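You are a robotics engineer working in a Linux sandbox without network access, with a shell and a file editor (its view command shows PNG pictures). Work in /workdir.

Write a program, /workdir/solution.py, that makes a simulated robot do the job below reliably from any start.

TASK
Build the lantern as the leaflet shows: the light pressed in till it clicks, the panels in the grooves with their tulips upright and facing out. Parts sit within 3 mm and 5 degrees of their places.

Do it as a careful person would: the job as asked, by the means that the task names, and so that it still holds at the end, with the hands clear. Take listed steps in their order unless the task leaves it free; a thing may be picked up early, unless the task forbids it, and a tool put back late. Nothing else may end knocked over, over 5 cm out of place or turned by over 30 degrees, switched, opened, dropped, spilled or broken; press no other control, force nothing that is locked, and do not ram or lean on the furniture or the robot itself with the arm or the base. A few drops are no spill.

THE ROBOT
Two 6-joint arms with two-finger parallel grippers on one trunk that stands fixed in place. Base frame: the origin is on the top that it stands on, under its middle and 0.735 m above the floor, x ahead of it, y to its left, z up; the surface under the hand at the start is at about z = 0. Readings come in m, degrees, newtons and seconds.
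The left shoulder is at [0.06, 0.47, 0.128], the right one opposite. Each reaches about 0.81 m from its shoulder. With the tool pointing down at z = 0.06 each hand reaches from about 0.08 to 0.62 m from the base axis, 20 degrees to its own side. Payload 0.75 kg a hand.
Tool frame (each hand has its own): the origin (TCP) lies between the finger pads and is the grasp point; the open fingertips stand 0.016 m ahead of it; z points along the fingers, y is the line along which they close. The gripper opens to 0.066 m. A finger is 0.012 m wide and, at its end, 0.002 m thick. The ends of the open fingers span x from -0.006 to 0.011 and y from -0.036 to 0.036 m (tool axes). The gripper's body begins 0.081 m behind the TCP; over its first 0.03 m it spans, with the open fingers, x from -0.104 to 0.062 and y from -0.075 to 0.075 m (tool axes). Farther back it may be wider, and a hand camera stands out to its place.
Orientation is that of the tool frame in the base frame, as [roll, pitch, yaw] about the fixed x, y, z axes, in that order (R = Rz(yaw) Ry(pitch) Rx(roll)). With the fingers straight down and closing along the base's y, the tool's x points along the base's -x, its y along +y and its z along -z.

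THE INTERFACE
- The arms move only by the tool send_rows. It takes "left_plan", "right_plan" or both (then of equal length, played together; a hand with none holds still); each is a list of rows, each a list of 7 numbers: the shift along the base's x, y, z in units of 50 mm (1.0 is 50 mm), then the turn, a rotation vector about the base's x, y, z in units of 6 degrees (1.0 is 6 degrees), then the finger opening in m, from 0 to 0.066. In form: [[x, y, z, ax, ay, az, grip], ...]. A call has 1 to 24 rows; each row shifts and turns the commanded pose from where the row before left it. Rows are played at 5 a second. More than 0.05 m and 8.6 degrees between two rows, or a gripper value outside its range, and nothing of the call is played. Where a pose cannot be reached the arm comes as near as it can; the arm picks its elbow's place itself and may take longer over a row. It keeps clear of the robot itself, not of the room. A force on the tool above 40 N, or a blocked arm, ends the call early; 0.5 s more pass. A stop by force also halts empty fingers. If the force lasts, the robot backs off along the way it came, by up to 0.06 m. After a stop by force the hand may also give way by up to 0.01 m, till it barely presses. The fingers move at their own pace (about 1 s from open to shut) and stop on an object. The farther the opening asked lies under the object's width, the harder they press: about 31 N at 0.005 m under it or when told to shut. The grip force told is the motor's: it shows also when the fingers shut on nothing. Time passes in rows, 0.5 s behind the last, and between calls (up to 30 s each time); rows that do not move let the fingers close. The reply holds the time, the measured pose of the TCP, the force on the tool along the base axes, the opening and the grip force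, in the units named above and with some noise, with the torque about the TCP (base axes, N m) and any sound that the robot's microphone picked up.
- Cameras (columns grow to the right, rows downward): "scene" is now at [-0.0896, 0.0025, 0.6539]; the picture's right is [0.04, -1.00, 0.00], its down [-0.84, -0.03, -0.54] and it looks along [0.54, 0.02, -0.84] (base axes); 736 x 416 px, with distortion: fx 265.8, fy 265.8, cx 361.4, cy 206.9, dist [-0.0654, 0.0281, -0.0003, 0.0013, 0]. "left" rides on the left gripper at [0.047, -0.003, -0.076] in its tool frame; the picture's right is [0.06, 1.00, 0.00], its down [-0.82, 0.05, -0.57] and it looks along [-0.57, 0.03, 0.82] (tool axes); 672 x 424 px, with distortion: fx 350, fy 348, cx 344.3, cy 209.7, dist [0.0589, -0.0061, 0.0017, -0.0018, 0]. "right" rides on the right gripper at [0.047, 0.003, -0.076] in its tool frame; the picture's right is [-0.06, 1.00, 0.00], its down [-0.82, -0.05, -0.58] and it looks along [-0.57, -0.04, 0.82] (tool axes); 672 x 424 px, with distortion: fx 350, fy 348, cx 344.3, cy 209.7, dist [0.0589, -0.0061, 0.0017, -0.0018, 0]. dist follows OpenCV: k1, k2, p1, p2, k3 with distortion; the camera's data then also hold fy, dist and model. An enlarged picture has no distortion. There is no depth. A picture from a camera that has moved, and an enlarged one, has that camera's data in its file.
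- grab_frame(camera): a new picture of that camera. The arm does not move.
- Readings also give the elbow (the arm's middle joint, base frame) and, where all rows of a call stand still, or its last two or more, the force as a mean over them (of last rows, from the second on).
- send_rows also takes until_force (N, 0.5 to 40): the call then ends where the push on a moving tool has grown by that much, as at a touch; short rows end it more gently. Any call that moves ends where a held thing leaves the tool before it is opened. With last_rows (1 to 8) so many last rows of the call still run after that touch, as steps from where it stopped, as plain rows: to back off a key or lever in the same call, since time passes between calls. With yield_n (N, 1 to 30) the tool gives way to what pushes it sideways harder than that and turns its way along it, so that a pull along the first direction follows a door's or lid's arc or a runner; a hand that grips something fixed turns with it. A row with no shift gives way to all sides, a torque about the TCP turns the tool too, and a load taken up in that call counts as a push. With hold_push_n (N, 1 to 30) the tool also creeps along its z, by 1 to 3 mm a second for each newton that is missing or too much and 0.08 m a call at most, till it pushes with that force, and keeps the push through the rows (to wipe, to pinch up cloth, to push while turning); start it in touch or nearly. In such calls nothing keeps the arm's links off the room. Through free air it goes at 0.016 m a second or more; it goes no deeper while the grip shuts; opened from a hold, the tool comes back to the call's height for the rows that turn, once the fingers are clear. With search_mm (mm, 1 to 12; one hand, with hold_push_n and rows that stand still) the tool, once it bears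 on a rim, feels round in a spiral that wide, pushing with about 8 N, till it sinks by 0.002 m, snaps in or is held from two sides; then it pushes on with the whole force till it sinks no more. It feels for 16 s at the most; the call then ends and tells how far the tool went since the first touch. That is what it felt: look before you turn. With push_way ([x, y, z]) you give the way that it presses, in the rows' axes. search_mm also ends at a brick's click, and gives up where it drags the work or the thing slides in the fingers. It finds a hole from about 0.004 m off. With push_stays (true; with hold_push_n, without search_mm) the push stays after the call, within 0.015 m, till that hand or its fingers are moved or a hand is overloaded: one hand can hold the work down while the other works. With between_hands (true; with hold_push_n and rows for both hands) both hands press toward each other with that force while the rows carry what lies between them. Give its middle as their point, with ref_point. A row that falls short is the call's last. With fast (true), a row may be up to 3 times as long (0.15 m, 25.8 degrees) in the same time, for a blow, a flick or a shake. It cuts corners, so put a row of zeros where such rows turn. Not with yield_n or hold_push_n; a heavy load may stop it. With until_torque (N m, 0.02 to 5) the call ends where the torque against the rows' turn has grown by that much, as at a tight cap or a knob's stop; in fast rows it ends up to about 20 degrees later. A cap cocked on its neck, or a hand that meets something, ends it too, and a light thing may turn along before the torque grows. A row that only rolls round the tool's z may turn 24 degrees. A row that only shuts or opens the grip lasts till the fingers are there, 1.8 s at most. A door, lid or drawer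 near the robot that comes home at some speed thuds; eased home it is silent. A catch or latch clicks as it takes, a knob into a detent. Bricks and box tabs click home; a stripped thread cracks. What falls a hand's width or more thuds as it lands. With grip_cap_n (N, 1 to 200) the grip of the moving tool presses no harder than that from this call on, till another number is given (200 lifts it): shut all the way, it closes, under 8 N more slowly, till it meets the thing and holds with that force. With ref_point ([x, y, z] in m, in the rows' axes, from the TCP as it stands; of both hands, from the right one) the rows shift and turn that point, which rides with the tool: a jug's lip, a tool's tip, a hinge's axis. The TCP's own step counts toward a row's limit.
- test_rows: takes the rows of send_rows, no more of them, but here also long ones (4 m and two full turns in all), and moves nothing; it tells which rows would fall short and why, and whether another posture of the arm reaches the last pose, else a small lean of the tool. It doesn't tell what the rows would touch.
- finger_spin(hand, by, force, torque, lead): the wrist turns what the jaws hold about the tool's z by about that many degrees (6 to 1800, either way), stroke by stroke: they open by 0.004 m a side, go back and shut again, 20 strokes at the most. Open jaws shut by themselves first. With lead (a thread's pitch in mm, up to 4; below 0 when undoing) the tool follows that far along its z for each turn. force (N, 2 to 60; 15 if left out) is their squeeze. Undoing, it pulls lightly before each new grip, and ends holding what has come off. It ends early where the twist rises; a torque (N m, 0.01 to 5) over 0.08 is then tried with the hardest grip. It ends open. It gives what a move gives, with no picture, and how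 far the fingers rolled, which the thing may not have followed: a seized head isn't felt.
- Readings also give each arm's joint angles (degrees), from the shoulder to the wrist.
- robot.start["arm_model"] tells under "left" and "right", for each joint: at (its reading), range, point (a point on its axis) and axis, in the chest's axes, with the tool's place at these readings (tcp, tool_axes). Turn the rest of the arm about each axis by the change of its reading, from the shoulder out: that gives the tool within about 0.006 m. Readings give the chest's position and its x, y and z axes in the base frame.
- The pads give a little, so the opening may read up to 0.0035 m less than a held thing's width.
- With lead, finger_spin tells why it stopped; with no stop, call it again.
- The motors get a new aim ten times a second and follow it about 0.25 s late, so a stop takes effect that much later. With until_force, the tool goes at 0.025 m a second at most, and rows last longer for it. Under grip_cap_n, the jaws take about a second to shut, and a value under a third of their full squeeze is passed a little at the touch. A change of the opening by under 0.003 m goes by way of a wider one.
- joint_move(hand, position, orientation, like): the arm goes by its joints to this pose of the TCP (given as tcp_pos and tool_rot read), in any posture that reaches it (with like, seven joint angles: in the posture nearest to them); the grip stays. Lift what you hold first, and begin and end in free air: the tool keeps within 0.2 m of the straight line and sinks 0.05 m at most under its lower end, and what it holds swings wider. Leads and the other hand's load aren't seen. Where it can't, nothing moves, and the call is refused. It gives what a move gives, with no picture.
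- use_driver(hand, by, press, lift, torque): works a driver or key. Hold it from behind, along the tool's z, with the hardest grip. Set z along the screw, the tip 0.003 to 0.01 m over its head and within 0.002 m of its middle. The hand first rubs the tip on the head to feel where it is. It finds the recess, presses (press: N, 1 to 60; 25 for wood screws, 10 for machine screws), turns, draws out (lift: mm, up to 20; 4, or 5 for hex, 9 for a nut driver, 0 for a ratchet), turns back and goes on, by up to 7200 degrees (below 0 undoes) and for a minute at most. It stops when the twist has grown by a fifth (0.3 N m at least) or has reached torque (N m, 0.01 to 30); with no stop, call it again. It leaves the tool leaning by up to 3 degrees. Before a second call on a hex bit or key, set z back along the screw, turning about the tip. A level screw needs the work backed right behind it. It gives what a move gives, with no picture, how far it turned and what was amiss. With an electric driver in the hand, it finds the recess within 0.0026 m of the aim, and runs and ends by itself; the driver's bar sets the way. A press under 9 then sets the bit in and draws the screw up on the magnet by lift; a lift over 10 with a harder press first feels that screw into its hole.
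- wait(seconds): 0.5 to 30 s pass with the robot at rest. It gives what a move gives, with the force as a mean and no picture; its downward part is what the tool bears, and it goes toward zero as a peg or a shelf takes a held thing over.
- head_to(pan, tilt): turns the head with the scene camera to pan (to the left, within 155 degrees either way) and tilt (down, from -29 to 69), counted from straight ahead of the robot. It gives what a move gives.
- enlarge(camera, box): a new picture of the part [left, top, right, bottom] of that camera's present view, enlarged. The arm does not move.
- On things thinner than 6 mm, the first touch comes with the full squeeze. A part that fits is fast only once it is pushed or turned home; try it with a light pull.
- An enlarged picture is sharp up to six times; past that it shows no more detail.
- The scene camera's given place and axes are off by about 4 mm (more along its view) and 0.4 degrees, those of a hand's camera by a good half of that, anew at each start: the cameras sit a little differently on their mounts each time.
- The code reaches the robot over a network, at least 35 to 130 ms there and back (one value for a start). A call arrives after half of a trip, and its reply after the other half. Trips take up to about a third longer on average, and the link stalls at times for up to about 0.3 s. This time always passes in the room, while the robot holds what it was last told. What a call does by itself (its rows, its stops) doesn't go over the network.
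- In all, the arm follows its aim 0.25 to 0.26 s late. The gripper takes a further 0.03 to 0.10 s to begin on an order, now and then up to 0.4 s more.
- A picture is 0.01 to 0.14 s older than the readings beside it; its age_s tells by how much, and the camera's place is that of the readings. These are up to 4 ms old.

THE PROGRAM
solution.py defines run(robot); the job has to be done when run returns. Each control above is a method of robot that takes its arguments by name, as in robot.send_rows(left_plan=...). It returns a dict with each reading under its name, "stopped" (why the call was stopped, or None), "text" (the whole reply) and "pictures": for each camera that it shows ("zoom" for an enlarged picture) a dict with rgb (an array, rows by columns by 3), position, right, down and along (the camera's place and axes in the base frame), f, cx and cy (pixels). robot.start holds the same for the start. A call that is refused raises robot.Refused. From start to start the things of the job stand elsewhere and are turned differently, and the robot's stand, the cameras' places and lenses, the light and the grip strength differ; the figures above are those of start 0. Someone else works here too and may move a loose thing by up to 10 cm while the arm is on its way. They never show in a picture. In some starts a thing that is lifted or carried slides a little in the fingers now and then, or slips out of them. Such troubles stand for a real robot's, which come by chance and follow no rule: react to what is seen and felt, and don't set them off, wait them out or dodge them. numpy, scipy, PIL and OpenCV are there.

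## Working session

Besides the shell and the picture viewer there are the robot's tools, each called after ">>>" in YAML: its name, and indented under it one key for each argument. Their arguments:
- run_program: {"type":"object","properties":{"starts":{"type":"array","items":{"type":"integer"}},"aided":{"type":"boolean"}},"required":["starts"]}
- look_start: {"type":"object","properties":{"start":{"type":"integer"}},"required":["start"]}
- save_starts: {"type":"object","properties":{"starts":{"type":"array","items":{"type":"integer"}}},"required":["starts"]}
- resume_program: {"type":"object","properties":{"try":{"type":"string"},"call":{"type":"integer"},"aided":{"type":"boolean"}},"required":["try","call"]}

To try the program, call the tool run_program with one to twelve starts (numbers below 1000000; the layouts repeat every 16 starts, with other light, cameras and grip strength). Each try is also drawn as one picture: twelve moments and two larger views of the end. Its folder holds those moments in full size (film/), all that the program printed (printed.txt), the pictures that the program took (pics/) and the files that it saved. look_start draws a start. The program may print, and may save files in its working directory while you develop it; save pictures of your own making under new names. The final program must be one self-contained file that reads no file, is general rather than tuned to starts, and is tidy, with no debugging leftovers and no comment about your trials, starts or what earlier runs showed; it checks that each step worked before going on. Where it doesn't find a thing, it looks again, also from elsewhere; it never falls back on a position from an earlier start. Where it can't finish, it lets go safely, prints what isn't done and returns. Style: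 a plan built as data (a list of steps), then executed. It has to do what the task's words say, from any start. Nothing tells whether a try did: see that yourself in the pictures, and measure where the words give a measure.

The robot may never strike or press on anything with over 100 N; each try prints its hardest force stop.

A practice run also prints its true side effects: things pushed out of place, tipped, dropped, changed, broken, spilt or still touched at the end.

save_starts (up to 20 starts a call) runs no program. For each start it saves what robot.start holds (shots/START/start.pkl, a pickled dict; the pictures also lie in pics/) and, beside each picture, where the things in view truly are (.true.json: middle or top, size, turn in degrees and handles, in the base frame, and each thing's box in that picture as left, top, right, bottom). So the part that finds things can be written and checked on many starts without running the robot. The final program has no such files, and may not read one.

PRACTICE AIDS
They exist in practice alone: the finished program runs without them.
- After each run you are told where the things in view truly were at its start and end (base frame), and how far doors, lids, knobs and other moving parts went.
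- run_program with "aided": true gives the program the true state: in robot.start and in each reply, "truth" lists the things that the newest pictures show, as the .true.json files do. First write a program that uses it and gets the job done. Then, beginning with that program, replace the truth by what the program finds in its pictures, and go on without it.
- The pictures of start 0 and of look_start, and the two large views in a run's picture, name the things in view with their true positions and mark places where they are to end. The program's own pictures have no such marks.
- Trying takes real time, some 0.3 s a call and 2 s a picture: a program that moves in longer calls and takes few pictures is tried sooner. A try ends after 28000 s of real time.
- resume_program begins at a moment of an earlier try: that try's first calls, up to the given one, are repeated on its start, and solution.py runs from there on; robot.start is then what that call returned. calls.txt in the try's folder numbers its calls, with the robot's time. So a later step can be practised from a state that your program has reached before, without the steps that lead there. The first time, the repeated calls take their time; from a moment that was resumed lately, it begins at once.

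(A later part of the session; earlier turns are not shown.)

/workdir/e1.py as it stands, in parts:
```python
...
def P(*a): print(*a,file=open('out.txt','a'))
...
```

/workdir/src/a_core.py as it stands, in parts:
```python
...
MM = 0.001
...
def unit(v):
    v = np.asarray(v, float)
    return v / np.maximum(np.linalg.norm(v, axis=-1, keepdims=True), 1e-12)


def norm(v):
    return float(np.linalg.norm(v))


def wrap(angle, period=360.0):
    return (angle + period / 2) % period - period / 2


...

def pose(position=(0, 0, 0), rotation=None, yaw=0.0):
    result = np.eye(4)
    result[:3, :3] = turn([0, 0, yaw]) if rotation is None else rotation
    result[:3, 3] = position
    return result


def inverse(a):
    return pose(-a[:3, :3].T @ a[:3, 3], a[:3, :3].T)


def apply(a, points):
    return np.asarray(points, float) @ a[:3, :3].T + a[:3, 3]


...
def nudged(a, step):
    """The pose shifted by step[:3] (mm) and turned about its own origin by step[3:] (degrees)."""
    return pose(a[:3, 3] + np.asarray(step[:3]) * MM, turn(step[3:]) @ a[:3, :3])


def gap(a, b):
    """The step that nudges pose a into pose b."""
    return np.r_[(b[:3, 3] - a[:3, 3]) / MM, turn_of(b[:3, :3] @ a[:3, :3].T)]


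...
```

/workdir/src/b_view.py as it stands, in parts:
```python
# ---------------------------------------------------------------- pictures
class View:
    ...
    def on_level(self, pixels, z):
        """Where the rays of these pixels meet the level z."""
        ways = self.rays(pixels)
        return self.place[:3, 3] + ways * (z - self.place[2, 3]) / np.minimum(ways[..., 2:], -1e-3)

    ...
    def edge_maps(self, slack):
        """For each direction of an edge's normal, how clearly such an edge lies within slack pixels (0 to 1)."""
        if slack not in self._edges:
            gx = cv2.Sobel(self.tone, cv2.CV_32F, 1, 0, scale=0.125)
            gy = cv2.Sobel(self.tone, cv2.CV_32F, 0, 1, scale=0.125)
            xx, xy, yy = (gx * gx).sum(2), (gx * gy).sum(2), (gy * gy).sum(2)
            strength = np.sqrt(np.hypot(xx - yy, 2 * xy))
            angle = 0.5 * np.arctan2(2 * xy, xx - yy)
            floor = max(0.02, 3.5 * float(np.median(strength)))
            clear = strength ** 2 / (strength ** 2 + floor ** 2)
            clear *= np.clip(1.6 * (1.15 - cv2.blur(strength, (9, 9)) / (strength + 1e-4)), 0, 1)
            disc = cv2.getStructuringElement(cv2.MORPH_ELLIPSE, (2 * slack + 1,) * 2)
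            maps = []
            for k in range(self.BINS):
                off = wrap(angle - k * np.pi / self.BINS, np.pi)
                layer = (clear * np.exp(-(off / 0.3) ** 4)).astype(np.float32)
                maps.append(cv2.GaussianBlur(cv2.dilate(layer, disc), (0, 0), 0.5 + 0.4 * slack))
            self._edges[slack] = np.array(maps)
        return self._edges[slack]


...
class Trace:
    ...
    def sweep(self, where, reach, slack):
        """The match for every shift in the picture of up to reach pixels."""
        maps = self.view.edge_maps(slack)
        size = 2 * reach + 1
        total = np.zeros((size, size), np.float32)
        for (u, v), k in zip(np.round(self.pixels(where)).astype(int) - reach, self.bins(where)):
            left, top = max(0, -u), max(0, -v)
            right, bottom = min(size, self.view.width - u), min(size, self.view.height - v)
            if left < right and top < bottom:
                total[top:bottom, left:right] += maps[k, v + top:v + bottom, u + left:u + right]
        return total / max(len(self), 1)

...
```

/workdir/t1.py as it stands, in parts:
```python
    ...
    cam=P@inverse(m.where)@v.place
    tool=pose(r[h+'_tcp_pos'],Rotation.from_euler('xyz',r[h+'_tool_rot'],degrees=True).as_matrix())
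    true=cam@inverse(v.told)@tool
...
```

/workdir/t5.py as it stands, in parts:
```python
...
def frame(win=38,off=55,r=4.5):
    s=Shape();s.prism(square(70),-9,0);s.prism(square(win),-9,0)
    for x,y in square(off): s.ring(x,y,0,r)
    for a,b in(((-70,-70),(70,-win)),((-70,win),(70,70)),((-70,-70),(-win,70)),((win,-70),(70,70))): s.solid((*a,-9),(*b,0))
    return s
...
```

View /workdir/pics/m.png

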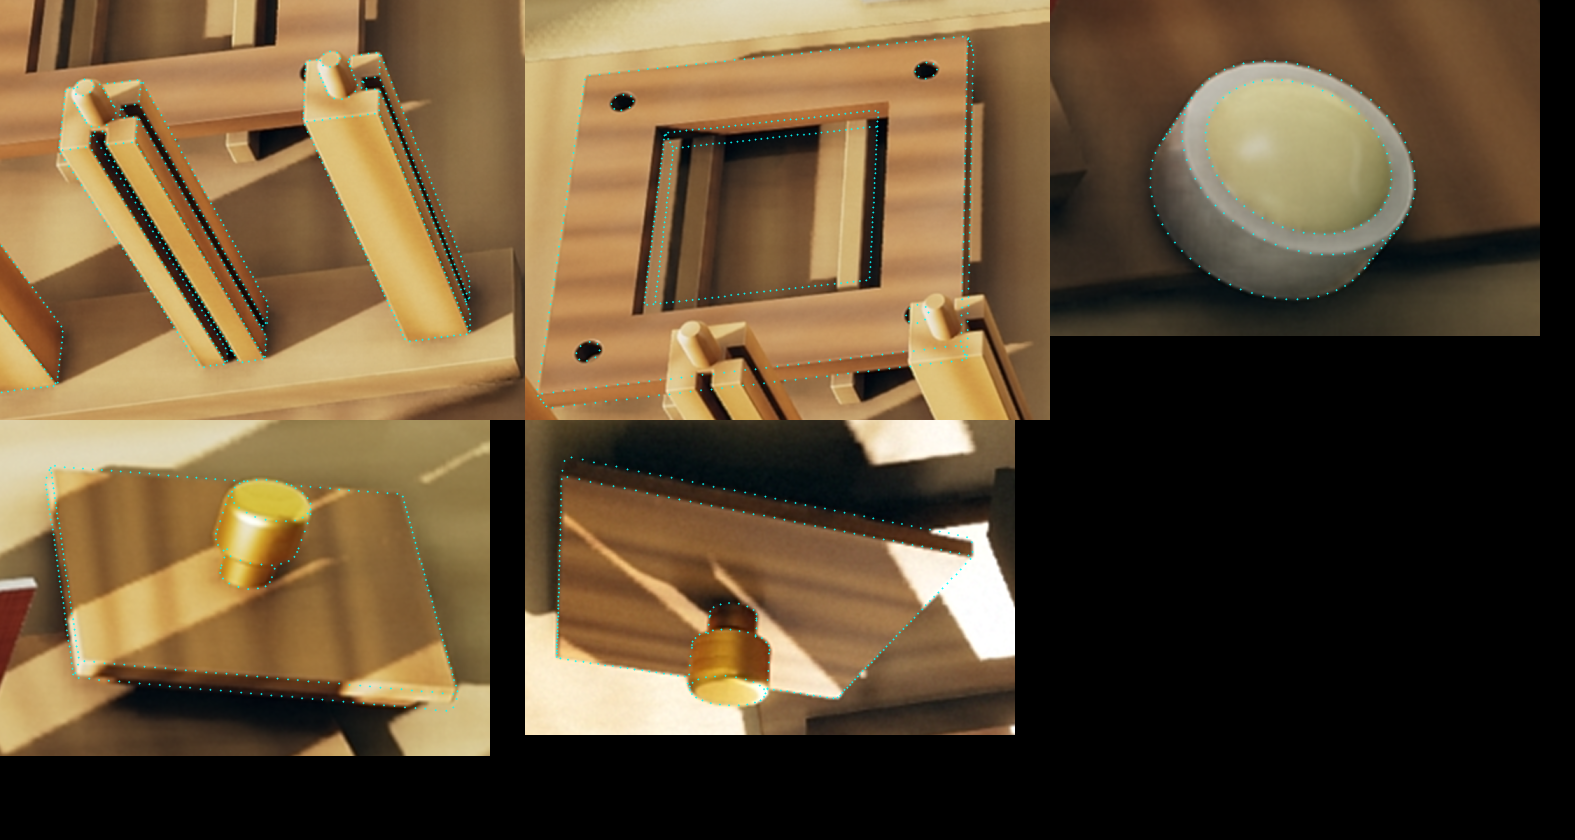

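```bash
cd /workdir; mkdir -p old; cp src/b_view.py old/b_view0.py; cp dev.py old/dev0.py
cat >> src/a_core.py <<'EOF'
def doubt_of(shift, height=None, tilt=0.0, yaw=None):
    """The covariance of a pose from its standard deviations (mm, degrees)."""
    sigmas = [shift, shift, shift if height is None else height, tilt, tilt, tilt if yaw is None else yaw]
    return np.diag(np.maximum(sigmas, 1e-3) ** 2)


EOF
cat > src/b_shapes.py <<'EOF'
# ---------------------------------------------------------------- the kit
class Shape:
    """A rigid thing as its edges (straight, or round about z) and the boxes that fill it; given in mm."""

    def __init__(self):
        self.lines, self.rings, self.barrels, self.solids = [], [], [], np.zeros((0, 2, 3))

    def line(self, a, b):
        self.lines.append(np.array([a, b], float) * MM)

    def outline(self, corners, z):
        for a, b in zip(corners, corners[1:] + corners[:1]):
            self.line((*a, z), (*b, z))

    def prism(self, corners, low, high):
        self.outline(corners, low)
        self.outline(corners, high)
        for corner in corners:
            self.line((*corner, low), (*corner, high))

    def solid(self, a, b):
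        self.solids = np.vstack([self.solids, [np.sort(np.array([a, b], float), axis=0) * MM]])

    def box(self, low, high):
        self.prism([(low[0], low[1]), (high[0], low[1]), (high[0], high[1]), (low[0], high[1])], low[2], high[2])
        self.solid(low, high)

    def ring(self, z, radius, x=0.0, y=0.0):
        self.rings.append(np.array([x, y, z, radius], float) * MM)

    def barrel(self, low, high, radius, x=0.0, y=0.0):
        self.barrels.append(np.array([x, y, low, high, radius], float) * MM)
        for angle in np.radians([12, 28, 45, 62, 78]):
            a, b = radius * np.cos(angle), radius * np.sin(angle)
            self.solid((x - a, y - b, low), (x + a, y + b, high))

    def corners(self):
        return np.array(list(itertools.product(*zip(self.solids[:, 0].min(0), self.solids[:, 1].max(0)))))

    def skin(self, step=0.014):
        """Points all over the surface."""
        points = []
        for low, high in self.solids:
            ticks = [np.linspace(a, b, int(np.ceil((b - a) / step)) + 1) for a, b in zip(low, high)]
            grid = np.stack(np.meshgrid(*ticks), -1).reshape(-1, 3)
            points.append(grid[((grid == low) | (grid == high)).any(1)])
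        return np.vstack(points)

    def edge_points(self, eye, step):
        """Points along the edges as seen from eye (in the shape's axes), their directions and edge numbers."""
        lines = list(self.lines)
        for x, y, low, high, radius in self.barrels:
            away = eye[:2] - (x, y)
            spread = np.arccos(min(1.0, radius / max(norm(away), 1e-6)))
            for angle in np.arctan2(away[1], away[0]) + np.array([-spread, spread]):
                foot = (x + radius * np.cos(angle), y + radius * np.sin(angle))
                lines.append(np.array([(*foot, low), (*foot, high)]))
        lines = np.array(lines).reshape(-1, 2, 3)
        spans = lines[:, 1] - lines[:, 0]
        counts = np.clip(np.linalg.norm(spans, axis=1) / step + 0.6, 0, 30).astype(int)
        numbers = [np.repeat(np.arange(len(lines)), counts)]
        shares = (np.arange(counts.sum()) - (np.cumsum(counts) - counts)[numbers[0]] + 0.5) / counts[numbers[0]]
        points, ways = [lines[numbers[0], 0] + spans[numbers[0]] * shares[:, None]], [unit(spans)[numbers[0]]]
        for k, (x, y, z, radius) in enumerate(self.rings):
            quarter = int(np.clip(np.pi * radius / 2 / step, 1, 14))
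            angles = np.linspace(0, 2 * np.pi, 4 * quarter, endpoint=False)
            points.append(np.c_[x + radius * np.cos(angles), y + radius * np.sin(angles), z + 0 * angles])
            ways.append(np.c_[-np.sin(angles), np.cos(angles), 0 * angles])
            numbers.append(len(lines) + 4 * k + np.arange(4 * quarter) // quarter)
        return np.vstack(points), np.vstack(ways), np.concatenate(numbers)


def square(half, x=0.0, y=0.0):
    return [(x - half, y - half), (x + half, y - half), (x + half, y + half), (x - half, y + half)]


PLINTH_TOP, BOARD_TOP, RACK_TOP, RAIL_TOP = 28, 9, 25, 21  # heights over the table
CORNER = 55  # of the posts from the lantern's middle, along either side
RECESS_DEPTH, TENON, POST, PEG = 10, 15, 129, 14
PANEL_HALF, PANEL_HEIGHT, FRAME_THICK, WINDOW = 49, 128, 9, 42
LID_PLUG, LID_THICK, KNOB = 7, 5, 24
RACK_POSTS = [(-105, y) for y in (-96, -32, 32, 96)]  # on their boards
RACK_PANELS = [(x, 60) for x in (-105, -35, 35, 105)]


def plinth_shape():
    """Origin in the middle of the top."""
    shape = Shape()
    shape.box((-70, -70, -PLINTH_TOP), (70, 70, 0))
    shape.ring(0, 25.4)
    for x, y in square(CORNER):
        shape.outline(square(7, x, y), 0)
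    return shape


def light_shape():
    """Origin in the middle of the underside."""
    shape = Shape()
    shape.barrel(0, 21, 25)
    for z, radius in ((0, 25), (21, 25), (21, 20)):
        shape.ring(z, radius)
    shape.solid((-10, -10, 0), (10, 10, 25))
    return shape


def post_shape():
    """Origin in the middle of the shoulder; the grooves face +x and +y."""
    shape = Shape()
    side, floor = 2.1, 5.4
    shape.prism([(-10, -10), (10, -10), (10, -side), (floor, -side), (floor, side), (10, side), (10, 10),
                 (side, 10), (side, floor), (-side, floor), (-side, 10), (-10, 10)], 0, POST)
    shape.lines = [line for line in shape.lines if line[:, 2].min() > 0 or np.abs(line[:, :2]).max(1).min() > 9 * MM]
    for a, b in (((-10, -10), (10, -side)), ((-10, -10), (-side, 10)), ((-10, -10), (floor, floor)),
                 ((side, side), (10, 10))):
        shape.solid((*a, 0), (*b, POST))
    shape.box((-6.6, -6.6, -TENON), (6.6, 6.6, 1))
    shape.barrel(POST, POST + PEG - 3, 3.9)
    shape.ring(POST + PEG, 2.5)
    shape.solid((-1.8, -1.8, POST), (1.8, 1.8, POST + PEG))
    return shape


def panel_shape():
    """Origin in the middle of the lower edge; the tulip faces -x."""
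    shape = Shape()
    shape.box((-1.5, -PANEL_HALF, 0), (1.5, PANEL_HALF, PANEL_HEIGHT))
    return shape


def frame_shape():
    """Origin in the middle of the underside."""
    shape = Shape()
    shape.prism(square(70), 0, FRAME_THICK)
    shape.prism(square(WINDOW), 0, FRAME_THICK)
    for x, y in square(CORNER):
        shape.ring(FRAME_THICK, 4.3, x, y)
    for side in (-1, 1):
        shape.solid((-70, side * WINDOW, 0), (70, side * 70, FRAME_THICK))
        shape.solid((side * WINDOW, -70, 0), (side * 70, 70, FRAME_THICK))
    return shape


def lid_shape():
    """Origin in the middle of the plate's underside."""
    shape = Shape()
    shape.box((-48, -48, 0), (48, 48, LID_THICK))
    shape.solid((-41, -41, -LID_PLUG), (41, 41, 1))
    shape.barrel(LID_THICK, LID_THICK + 10, 6.7)
    shape.barrel(LID_THICK + 10, LID_THICK + KNOB - 0.6, 10.6)
    for z, radius in ((0, 6.7), (10, 10.6), (KNOB - 0.5, 10.3)):
        shape.ring(LID_THICK + z, radius)
    return shape


def post_board_shape(loaded=False):
    """Origin in the middle of the underside; loaded, with the posts in their rack."""
    shape = Shape()
    shape.box((-145, -135, 0), (145, 135, BOARD_TOP))
    shape.box((-122, -120, BOARD_TOP), (-88, 120, RACK_TOP))
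    for x, y in RACK_POSTS if loaded else ():
        shape.box((x - 10, y - 10, RACK_TOP), (x + 10, y + 10, RACK_TOP + POST))
        shape.barrel(RACK_TOP + POST, RACK_TOP + POST + PEG - 3, 3.9, x, y)
    return shape


def panel_board_shape(loaded=False):
    """Origin in the middle of the underside; loaded, with the panels in their rack."""
    shape = Shape()
    shape.box((-145, -135, 0), (145, 135, BOARD_TOP))
    shape.box((-123, -1, BOARD_TOP), (123, 121, RACK_TOP))
    for x, y in RACK_PANELS if loaded else ():
        shape.box((x + 1.5, y - PANEL_HALF, RACK_TOP), (x + 4.5, y + PANEL_HALF, BOARD_TOP + PANEL_HEIGHT))
    return shape


def hand_shape(opening):
    """The gripper in its tool frame."""
    shape = Shape()
    half = opening / 2 / MM
    for side, front in itertools.product((-1, 1), (16, 6, -4, -14, -24, -34)):
        width, thickness = 5 + 0.33 * (26 - front), 2 + 0.4 * (26 - front)
        shape.solid((-width, side * (half + 0.08 * (16 - front)), front),
                    (width, side * (half + thickness), front - 10 if front > -34 else -70))
    shape.solid((-24, -76, -70), (24, 76, -100))
    shape.solid((-36, -25, -100), (22, 25, -140))
    shape.solid((-106, -24, -92), (-58, 24, -140))
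    shape.solid((-58, -12, -110), (-36, 12, -140))
    shape.solid((24, -11, -80), (64, 11, -97))
    return shape


def fingertip_shape(opening):
    """The edges of the fingers that their own camera sees, in the tool frame."""
    shape = Shape()
    half = opening / 2 / MM
    for side in (-1, 1):
        shape.line((5.5, side * half, 16), (-3.5, side * half, 16))
        shape.line((-3.5, side * half, 16), (-20, side * (half + 4), -34))
        shape.line((5.5, side * (half + 2), 16), (22, side * (half + 21), -34))
    return shape


EOF
cat > src/c_view.py <<'EOF'
# ---------------------------------------------------------------- pictures
class Body:
    """Something with a pose in the room (where) and that pose's covariance (doubt; mm, degrees)."""

    def __init__(self, name, shape=None, where=None, doubt=None):
        self.name, self.shape, self.where = name, shape, where
        self.doubt = doubt_of(0) if doubt is None else doubt


class View:
    """A picture, taken by a camera that sits at `mount` on the body `carrier`."""
    BINS = 12

    def __init__(self, picture, carrier=None, mount=None, blockers=()):
        self.rgb = np.ascontiguousarray(picture["rgb"])
        self.size = np.array(self.rgb.shape[1::-1])
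        axes = np.column_stack([picture[key] for key in ("right", "down", "along")])
        self.told = pose(picture["position"], Rotation.from_matrix(axes).as_matrix())
        self.carrier = carrier or Body("camera", where=self.told)
        self.mount = np.eye(4) if mount is None else mount
        self.blockers = list(blockers)
        self.focal = np.array([picture["f"], picture.get("fy", picture["f"])], float)
        self.centre = np.array([picture["cx"], picture["cy"]], float)
        self.dist = np.array(picture.get("dist", np.zeros(5)), float)
        self.smooth = cv2.GaussianBlur(self.rgb.astype(np.float32), (0, 0), 0.8)
        self._edges = {}

    @property
    def place(self):
        """The camera's pose: x to the picture's right, y down, z along the view."""
        return self.carrier.where @ self.mount

    def pixels_of(self, local):
        depth = np.maximum(local[..., 2], 1e-3)
        x, y = np.clip(local[..., 0] / depth, -2.5, 2.5), np.clip(local[..., 1] / depth, -2.5, 2.5)
        if self.dist.any():
            k1, k2, p1, p2, k3 = self.dist.tolist()
            r = x * x + y * y
            scale = 1 + r * (k1 + r * (k2 + r * k3)) + 2 * (p1 * y + p2 * x)
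            x, y = x * scale + p2 * r, y * scale + p1 * r
        return np.stack([x, y], -1) * self.focal + self.centre

    def project(self, points):
        return self.pixels_of(apply(inverse(self.place), points))

    def on_level(self, pixels, z):
        """Where the rays of these pixels meet the level z."""
        flat = ((np.asarray(pixels, float) - self.centre) / self.focal).reshape(-1, 1, 2)
        flat = cv2.undistortPoints(flat, np.eye(3), self.dist).reshape(-1, 2)
        ways = np.c_[flat, np.ones(len(flat))] @ self.place[:3, :3].T
        return self.place[:3, 3] + ways * (z - self.place[2, 3]) / np.minimum(ways[:, 2:], -1e-3)

    def shows(self, points, bodies=(), margin=3):
        """Which of the points lie in the picture and behind none of the bodies, nor behind the robot."""
        local = apply(inverse(self.place), points)
        pixels = self.pixels_of(local)
        keep = (local[:, 2] > 0.01) & ((pixels >= margin) & (pixels < self.size - 1 - margin)).all(1)
        for body in (*bodies, *self.blockers):
            keep[keep] = ~hidden(points[keep], self.place[:3, 3], body)
        return keep

    def colours(self, pixels):
        grid = np.asarray(pixels, np.float32).reshape(len(pixels), -1, 2)
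        values = cv2.remap(self.smooth, grid, None, cv2.INTER_LINEAR, borderMode=cv2.BORDER_REPLICATE)
        return values.reshape(np.shape(pixels)[:-1] + (3,))

    def edge_maps(self, slack):
        """For each direction of an edge's normal, how clearly such an edge lies within slack pixels (0 to 1)."""
        if not self._edges:
            gx = cv2.Sobel(tone(self.smooth), cv2.CV_32F, 1, 0, scale=0.125)
            gy = cv2.Sobel(tone(self.smooth), cv2.CV_32F, 0, 1, scale=0.125)
            xx, xy, yy = (cv2.GaussianBlur(product.sum(2), (0, 0), 0.8) for product in (gx * gx, gx * gy, gy * gy))
            strength, angle = np.sqrt(np.hypot(xx - yy, 2 * xy)), 0.5 * np.arctan2(2 * xy, xx - yy)
            clear = strength ** 2 / (strength ** 2 + max(0.018, 3 * float(np.median(strength))) ** 2)
            clear *= np.clip(2 * (1.1 - cv2.blur(strength, (9, 9)) / (strength + 1e-4)), 0, 1)
            offs = [np.square(wrap(angle - k * np.pi / self.BINS, np.pi) / 0.3) for k in range(self.BINS)]
            self._edges[0] = np.array([clear / (1 + off * off * off) for off in offs], np.float32)
        if slack not in self._edges:
            disc = cv2.getStructuringElement(cv2.MORPH_ELLIPSE, (2 * slack + 1,) * 2)
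            self._edges[slack] = np.array([cv2.GaussianBlur(cv2.dilate(layer, disc), (0, 0), 0.4 + 0.5 * slack)
                                           for layer in self._edges[0]])
        return self._edges[slack]


def tone(rgb):
    """Log brightness and two log colour ratios, in which an edge looks alike in sun and shade."""
    return np.log(rgb + 25) @ np.array([[1 / 3, 1.5, 0.5], [1 / 3, -1.5, 0.5], [1 / 3, 0, -1]], np.float32)


def hidden(points, eye, body):
    """Which of the points the body hides from the eye."""
    if not len(body.shape.solids) or not len(points):
        return np.zeros(len(points), bool)
    back = inverse(body.where)
    start = apply(back, points)[:, None]
    way = apply(back, eye) - start
    way[np.abs(way) < 1e-9] = 1e-9
    a, b = (body.shape.solids[:, 0] + 5e-5 - start) / way, (body.shape.solids[:, 1] - 5e-5 - start) / way
    enter, leave = np.minimum(a, b).max(2), np.maximum(a, b).min(2)
    return ((enter < leave) & (leave > 0) & (leave < 1)).any(1)


# ---------------------------------------------------------------- matching shapes to pictures
class Trace:
    """The points on a body's edges that a view should show."""

    def __init__(self, view, body, scenery=(), spacing=6.0, margin=3):
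        eye = view.place[:3, 3]
        middle = apply(body.where, body.shape.corners().mean(0)) if len(body.shape.solids) else body.where[:3, 3]
        points, ways, numbers = body.shape.edge_points(apply(inverse(body.where), eye),
                                                       spacing * norm(middle - eye) / view.focal[0])
        world = apply(body.where, points)
        sight = unit(world - eye)
        keep = (np.linalg.norm(np.cross(sight, ways @ body.where[:3, :3].T), axis=1) > 0.1) & ~hidden(world, eye, body)
        keep[keep] = view.shows((world - 2 * MM * sight)[keep], [other for other in scenery if other is not body], margin)
        self.view, self.body = view, body
        self.points, self.ways, self.numbers = points[keep], ways[keep], numbers[keep]

    def __len__(self):
        return len(self.points)

    def pixels(self, shift=0.0):
        return self.view.project(apply(self.body.where, self.points) + shift)

    def normals(self):
        along = unit(self.pixels(1e-4 * self.ways @ self.body.where[:3, :3].T) - self.pixels())
        return np.c_[-along[:, 1], along[:, 0]]

    def sweep(self, reach, slack):
        """The match for every shift in the picture of up to reach pixels."""
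        maps = self.view.edge_maps(slack)
        size = 2 * reach + 1
        total = np.zeros((size, size), np.float32)
        for (u, v), k in zip(np.round(self.pixels()).astype(int) - reach, direction_bins(self.normals())):
            left, top = max(0, -u), max(0, -v)
            right, bottom = min(size, self.view.size[0] - u), min(size, self.view.size[1] - v)
            if left < right and top < bottom:
                total[top:bottom, left:right] += maps[k, v + top:v + bottom, u + left:u + right]
        return total / max(len(self), 20)

    def feel(self, reach):
        """Looks across the edge at each point for edges in the picture, up to reach pixels away."""
        self.origin, self.normal = self.pixels(), self.normals()
        along = np.c_[self.normal[:, 1], -self.normal[:, 0]]
        offsets = np.arange(-reach - 2, reach + 3, dtype=float)
        base = self.origin[:, None] + self.normal[:, None] * offsets[None, :, None]
        profile = sum(self.view.colours(base + side * along[:, None]) for side in (-2.2, -0.7, 0.7, 2.2)) / 4
        slope = np.linalg.norm(profile[:, 2:] - profile[:, :-2], axis=2)
        contrast = np.linalg.norm(tone(profile[:, 3:-1]) - tone(profile[:, 1:-3]), axis=2) / 2
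        before, here, after = slope[:, :-2], slope[:, 1:-1], slope[:, 2:]
        peak = (here > before) & (here >= after)
        self.offsets = offsets[2:-2] + np.where(peak, 0.5 * (after - before) / (2 * here - before - after + 1e-9), 0)
        self.clear = np.where(peak, contrast ** 2 / (contrast ** 2 + 0.02 ** 2), 0)
        self.gain = np.column_stack([((self.pixels(shift) - self.origin) * self.normal).sum(1) / 0.01
                                     for shift in 0.01 * MM * np.eye(3)])

    def slopes(self, about):
        """How far each point moves across its edge (pixels) for a step of the body about the given point."""
        lever = (apply(self.body.where, self.points) - about) / MM
        return np.c_[self.gain, np.cross(lever, self.gain) * np.radians(1)]

    def residuals(self, sigma):
        """For each point: how far the likeliest edge lies from it (pixels), and how much that counts."""
        off = self.offsets - ((self.pixels() - self.origin) * self.normal).sum(1)[:, None]
        likely = self.clear * np.exp(-0.5 * (off / sigma) ** 2)
        best = np.arange(len(off)), likely.argmax(1)
        return off[best], likely[best]


def direction_bins(normals):
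    return np.round(np.arctan2(normals[..., 1], normals[..., 0]) / np.pi * View.BINS).astype(int) % View.BINS


def search(mover, views, bodies, scenery=(), count=2500):
    """Moves a body, or a camera's carrier, within its doubt to where the bodies' edges match the views best."""
    traces = [Trace(view, body, scenery, spacing=9.0) for view in views for body in bodies]
    thinning = sum(map(len, traces)) // 260 + 1
    about, groups = mover.where[:3, 3], []
    for view in views:
        own = [trace for trace in traces if trace.view is view and len(trace)]
        if own:
            points = np.vstack([apply(trace.body.where, trace.points) for trace in own])[::thinning]
            ways = np.vstack([trace.ways @ trace.body.where[:3, :3].T for trace in own])[::thinning]
            groups.append((view, (np.vstack([points, points + MM * ways]) - about).astype(np.float32)))
    if not groups:
        return 0.0

    def match(steps, slack):
        total, blur = 0.0, 0.0
        for view, points in groups:
            turns, shifts = Rotation.from_rotvec(steps[:, 3:], degrees=True).as_matrix(), steps[:, None, :3] * MM
            turns, shifts = (turns, -shifts @ turns) if view.carrier is mover else (turns.transpose(0, 2, 1), shifts)
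            axes = view.place[:3, :3]
            local = points @ (turns @ axes).astype(np.float32) + ((shifts + about - view.place[:3, 3]) @ axes).astype(np.float32)
            pixels, ahead = np.split(view.pixels_of(local), 2, axis=1)
            bins = (direction_bins(ahead - pixels) + View.BINS // 2) % View.BINS
            inside = np.clip(pixels, 0, view.size - 1)
            u, v = np.round(inside).astype(int).transpose(2, 0, 1)
            total = total + np.where((inside == pixels).all(2), view.edge_maps(slack)[bins, v, u], 0.15).sum(1)
            blur = max(blur, float(np.median(pixels[:200].std(0))))
        return total / sum(len(points) // 2 for _, points in groups), blur

    random, root = np.random.default_rng(0), np.linalg.cholesky(mover.doubt).T
    steps = random.normal(size=(count, 6)) @ root * 1.2
    blur = match(steps[:200], 0)[1]
    slack = int(np.clip(blur / 5, 1, 5))
    steps = steps[:int(np.clip(blur * 150, 300, count))]
    while True:
        scores = match(steps, slack)[0]
        order = np.argsort(0.002 * (np.linalg.solve(root.T, steps.T) ** 2).sum(0) - scores)
        if slack == 1 and len(steps) == 600:
            break
        best = steps[order[:24]]
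        steps = np.vstack([best, np.repeat(best, 24, 0) + random.normal(size=(576, 6)) @ root * min(0.5, slack / blur)])
        slack = max(1, slack * 2 // 3)
    mover.where = nudged(mover.where, steps[order[0]])
    return float(scores[order[0]])


class Fit:
    """Fits bodies and cameras to the views together; each is held to its prior pose by its doubt."""

    def __init__(self, views, bodies, scenery=(), priors=None, sigmas=(3.0, 1.8, 1.2, 0.9)):
        self.movers = list(dict.fromkeys([view.carrier for view in views] + list(bodies)))
        self.slot = {mover: slice(6 * k, 6 * k + 6) for k, mover in enumerate(self.movers)}
        self.priors = {mover: (priors or {}).get(mover, mover.where) for mover in self.movers}
        for count, sigma in enumerate(sigmas):
            if count % 2 == 0:
                traces = [Trace(view, body, scenery) for view in views for body in bodies]
                self.traces = [trace for trace in traces if len(trace) > 2]
            for trace in self.traces:
                trace.feel(int(2.5 * sigma) + 1)
            for _ in range(3):
                self._improve(sigma)
        self.matches = [(trace, trace.residuals(1.5)[1]) for trace in self.traces]

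    def _improve(self, sigma):
        size = 6 * len(self.movers)
        information, push = np.zeros((size, size)), np.zeros(size)
        for mover, slot in self.slot.items():
            information[slot, slot] = np.linalg.inv(mover.doubt)
            push[slot] = information[slot, slot] @ gap(mover.where, self.priors[mover])
        for trace in self.traces:
            body, carrier = trace.body, trace.view.carrier
            off, weight = trace.residuals(sigma)
            weight = weight / sigma ** 2 / np.sqrt(np.bincount(trace.numbers)[trace.numbers])
            slope = np.c_[trace.slopes(body.where[:3, 3]), -trace.slopes(carrier.where[:3, 3])]
            both = np.r_[self.slot[body], self.slot[carrier]]
            information[np.ix_(both, both)] += slope.T @ (slope * weight[:, None])
            push[both] += slope.T @ (off * weight)
        self.covariance = np.linalg.inv(information)
        step = self.covariance @ push
        for mover, slot in self.slot.items():
            mover.where = nudged(mover.where, step[slot])

    def _matches(self, movers):
        return np.concatenate([[]] + [match for trace, match in self.matches
                                      if all(mover in (trace.body, trace.view.carrier) for mover in movers)])

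    def count(self, *movers):
        """How many edge points of this body, or in this carrier's views, or both, were looked for."""
        return len(self._matches(movers))

    def score(self, *movers):
        """How well those points matched, from 0 to 1."""
        return float(self._matches(movers).sum() / max(self.count(*movers), 15))

    def doubt(self, mover):
        return self.covariance[self.slot[mover], self.slot[mover]]


def candidates(view, shape, z, yaws, scenery=(), allowed=None, most=5, reach=60):
    """The likeliest poses, anywhere in the view, of a shape that stands upright with its origin at the level z."""
    found, body = [], Body("candidate", shape)
    centres = np.array(list(itertools.product(*[np.linspace(reach, side - reach, int(np.ceil(side / 2 / reach)))
                                                for side in view.size])))
    for centre, spot in zip(centres, view.on_level(centres, z)):
        if allowed and not allowed(spot, reach * norm(spot - view.place[:3, 3]) / view.focal[0]):
            continue
        for yaw in yaws:
            body.where = pose(spot, yaw=yaw)
            scores = Trace(view, body, scenery, spacing=10.0, margin=-reach).sweep(reach, 2)
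            shift = np.array(np.unravel_index(scores.argmax(), scores.shape)[::-1]) - reach
            found.append((scores.max(), pose(view.on_level([centre + shift], z)[0], yaw=yaw)))
    kept = []
    for _, where in sorted(found, key=lambda item: -item[0]):
        fresh = all(norm(where[:3, 3] - other[:3, 3]) > 0.015 for other in kept)
        if fresh and len(kept) < most and (not allowed or allowed(where[:3, 3], 0.0)):
            kept.append(where)
    return kept


EOF
rm src/b_view.py
cat > dev.py <<'EOF'
import glob,json,pickle,sys,time
from PIL import Image
for _f in sorted(glob.glob('/workdir/src/[a-y]_*.py')): exec(compile(open(_f).read(),_f,'exec'))
np.set_printoptions(precision=2,suppress=True,linewidth=200)
def loadpic(path):
    path=path.replace('.png','')
    d=json.load(open(path+'.json'));d['rgb']=np.array(Image.open(path+'.png').convert('RGB'));return d
def draw(view,bodies,scenery=(),scale=1,col=(0,255,255)):
    im=cv2.resize(view.rgb,None,fx=scale,fy=scale,interpolation=cv2.INTER_CUBIC)
    for b in bodies:
        t=Trace(view,b,list(bodies)+list(scenery),spacing=3)
        for p in t.pixels(): cv2.circle(im,tuple(np.round((p+0.5)*scale-0.5).astype(int)),1,col,-1)
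    return im
def save(ims,cols=2,name='/workdir/pics/m.png',scale=1):
    if isinstance(ims,np.ndarray): ims=[ims];cols=1
    h=max(i.shape[0] for i in ims);w=max(i.shape[1] for i in ims)
    o=np.zeros((h*((len(ims)+cols-1)//cols),w*cols,3),np.uint8)
    for k,i in enumerate(ims): o[(k//cols)*h:(k//cols)*h+i.shape[0],(k%cols)*w:(k%cols)*w+i.shape[1]]=i
    if scale!=1:o=cv2.resize(o,None,fx=scale,fy=scale,interpolation=cv2.INTER_AREA)
    Image.fromarray(o).save(name)
def told(r,h): return pose(r[h+'_tcp_pos'],Rotation.from_euler('xyz',r[h+'_tool_rot'],degrees=True).as_matrix())
EOF
cat > t6.py <<'EOF'
from dev import *
# finger edges: mean mount error over starts must be zero
def fing(p,half):
    x1,x0,xb,yb,xo,yo,t,y0,zt=p
    s=Shape()
    for side in(-1,1):
        s.line((x1,side*(half+y0),zt),(x0,side*(half+y0),zt));s.line((x0,side*(half+y0),zt),(xb,side*(half+yb),-30));s.line((x1,side*(half+y0+t),zt),(xo,side*(half+yo),-30))
        s.line((x1,side*(half+y0),zt),(x1,side*(half+y0+t),zt))
    return s
data=[]
for s in range(16):
    st=pickle.load(open(f'shots/{s}/start.pkl','rb'))
    for h in('left','right'):
        v=View(st['pictures'][h]);M=inverse(told(st,h))@v.told
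        data.append((s,h,st['pictures'][h],M))
for h in('left','right'):
    g=np.array([gap(np.eye(4),d[3]) for d in data if d[1]==h]);print(h,g.mean(0),g.std(0))
ims=[]
for h in('left','right'):
    a=np.array([np.log(d[2]['rgb'].astype(float).mean(2)+20) for d in data if d[1]==h])
    ims.append(np.repeat((255*(a.mean(0)-a.min())/np.ptp(a)).astype(np.uint8)[...,None],3,2))
for d in data[2:6]:
    v=View(d[2],Body('t',where=np.eye(4)),d[3]);ims.append(draw(v,[Body('f',fingertip_shape(.066),np.eye(4))]))
save(ims,3,scale=.75)
EOF
python3 t6.py
```

```text
left [ 47.05  -2.91 -75.51 -28.09 -26.44  83.62] [0.6  0.42 0.19 0.05 0.06 0.05]
right [ 46.95   2.87 -76.91 -26.87 -28.53  90.2 ] [0.76 1.02 0.19 0.07 0.07 0.06]
```

View /workdir/pics/m.png

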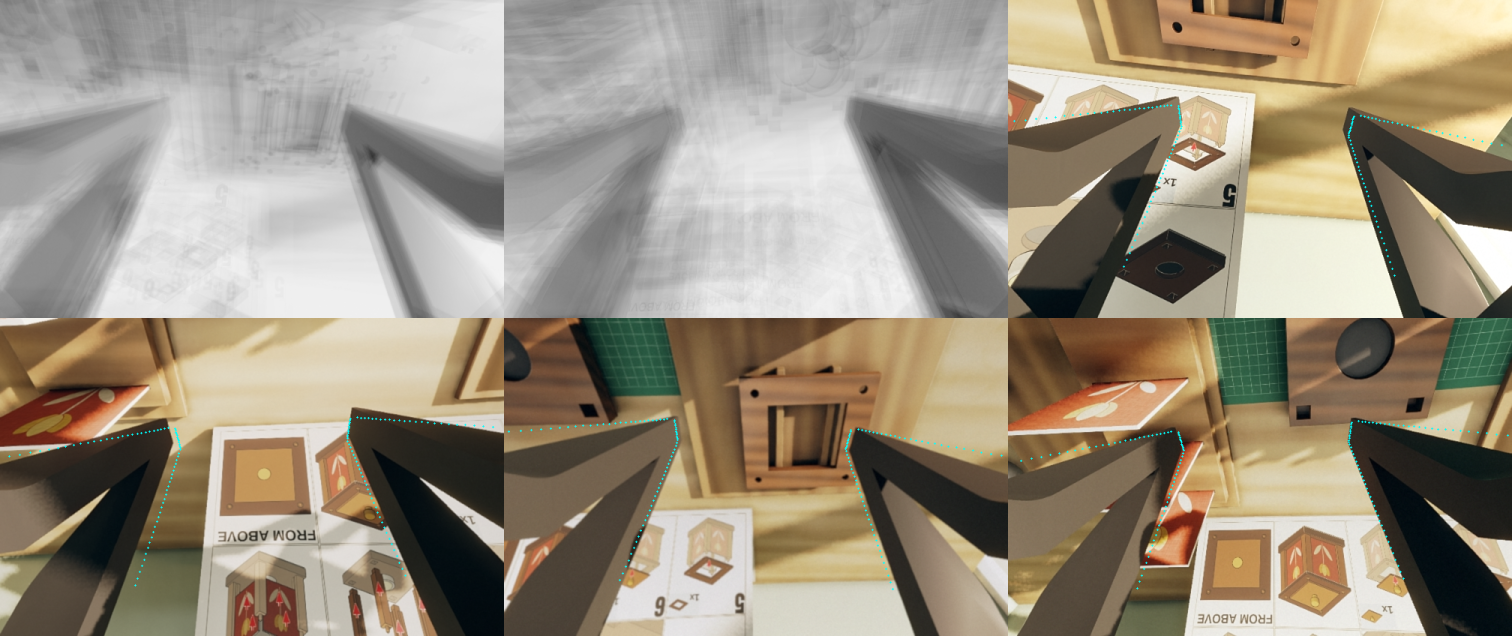

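```bash
cd /workdir; cat >> dev.py <<'EOF'
def fit_params(make,p0,pd,groups,scenery=(),sig=(4,3,2,1.2,0.9,0.9),priors=None):
    """groups: (views, body)"""
    p=np.array(p0,float);n=len(p);pri=priors or [b.where for _,b in groups]
    for s in sig:
      for it in range(2):
        N=n+6*len(groups);H=np.zeros((N,N));g=np.zeros(N)
        H[:n,:n]=np.diag(1/np.array(pd,float)**2);g[:n]=H[:n,:n]@(np.array(p0)-p)
        sh=make(*p);alt=[make(*(p+1e-5*e)) for e in np.eye(n)]
        for i,(vs,b) in enumerate(groups):
            b.shape=sh;w=b.where
            sl=slice(n+6*i,n+6*i+6);P=np.linalg.inv(b.doubt);H[sl,sl]+=P;g[sl]+=P@gap(w,pri[i])
            for v in vs:
                t=Trace(v,b,scenery,spacing=3)
                if len(t)<3: continue
                t.feel(int(2.5*s)+1);off,wt=t.residuals(s)
                J=np.zeros((len(t),N));J[:,sl]=t.slopes(w[:3,3])
                mid=apply(w,sh.corners().mean(0)) if len(sh.solids) else w[:3,3]
                eye=apply(inverse(w),v.place[:3,3]);step=3*norm(mid-v.place[:3,3])/v.focal[0]
                allp=sh.edge_points(eye,step)[0]
                idx=[np.argmin(((allp-q)**2).sum(1)) for q in t.points]
                for k in range(n):
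                    a=alt[k].edge_points(eye,step)[0]
                    if len(a)==len(allp): J[:,k]=((v.project(apply(w,a[idx]))-t.origin)*t.normal).sum(1)/1e-5
                wt=wt/s**2/np.sqrt(np.bincount(t.numbers)[t.numbers])
                H+=J.T@(J*wt[:,None]);g+=J.T@(off*wt)
        d=np.linalg.solve(H,g);p+=d[:n]
        for i,(_,b) in enumerate(groups): b.where=nudged(b.where,d[n+6*i:n+6*i+6])
    return p,np.sqrt(np.diag(np.linalg.inv(H)))[:n]
EOF
cat > t6.py <<'EOF'
from dev import *
def fing(x1,x0,xb,yb,xo,yo,t,zt,half=33):
    s=Shape()
    for side in(-1,1):
        s.line((x1,side*half,zt),(x0,side*half,zt));s.line((x0,side*half,zt),(xb,side*(half+yb),-30));s.line((x1,side*(half+t),zt),(xo,side*(half+yo),-20))
    return s
p0=[5.5,-3.5,-18,4,13,15,1.5,16]
G=[]
for s in range(16):
    st=pickle.load(open(f'shots/{s}/start.pkl','rb'))
    for h in('left','right'):
        v=View(st['pictures'][h]);M=inverse(told(st,h))@v.told
        v=View(st['pictures'][h],Body('t',where=np.eye(4)),M);b=Body('f',fing(*p0),np.eye(4),doubt_of(2.2,tilt=.25))
        search(b,[v],[b]);G.append(([v],b))
p,e=fit_params(fing,p0,[2,2,4,4,4,4,1,.3],G,sig=(6,4,3,2,1,1),priors=[np.eye(4)]*32);print(p,e)
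g=np.array([gap(np.eye(4),b.where) for _,b in G]);print(g.mean(0),g.std(0))
print(np.array([Fit(v,[b]).score(b) for v,b in G]))
EOF
time python3 t6.py
```

```text
[  8.19  -1.78 -17.3    4.08  15.4   17.17   1.79  15.8 ] [0.44 0.38 1.07 0.52 0.6  1.78 0.9  0.24]
[ 0.2  -0.43 -0.33  0.    0.    0.04] [2.04 1.88 2.84 0.08 0.06 0.1 ]
[0.99 0.96 0.98 0.99 0.98 0.98 0.97 0.97 0.99 0.95 0.98 0.96 0.99 0.97 0.96 0.98 0.98 0.99 0.96 0.98 0.95 0.97 0.96 0.97 0.97 0.97 0.93 0.99 0.97 0.98 0.97 0.99]
real	0m9.740s
user	0m9.771s
sys	0m2.284s
```

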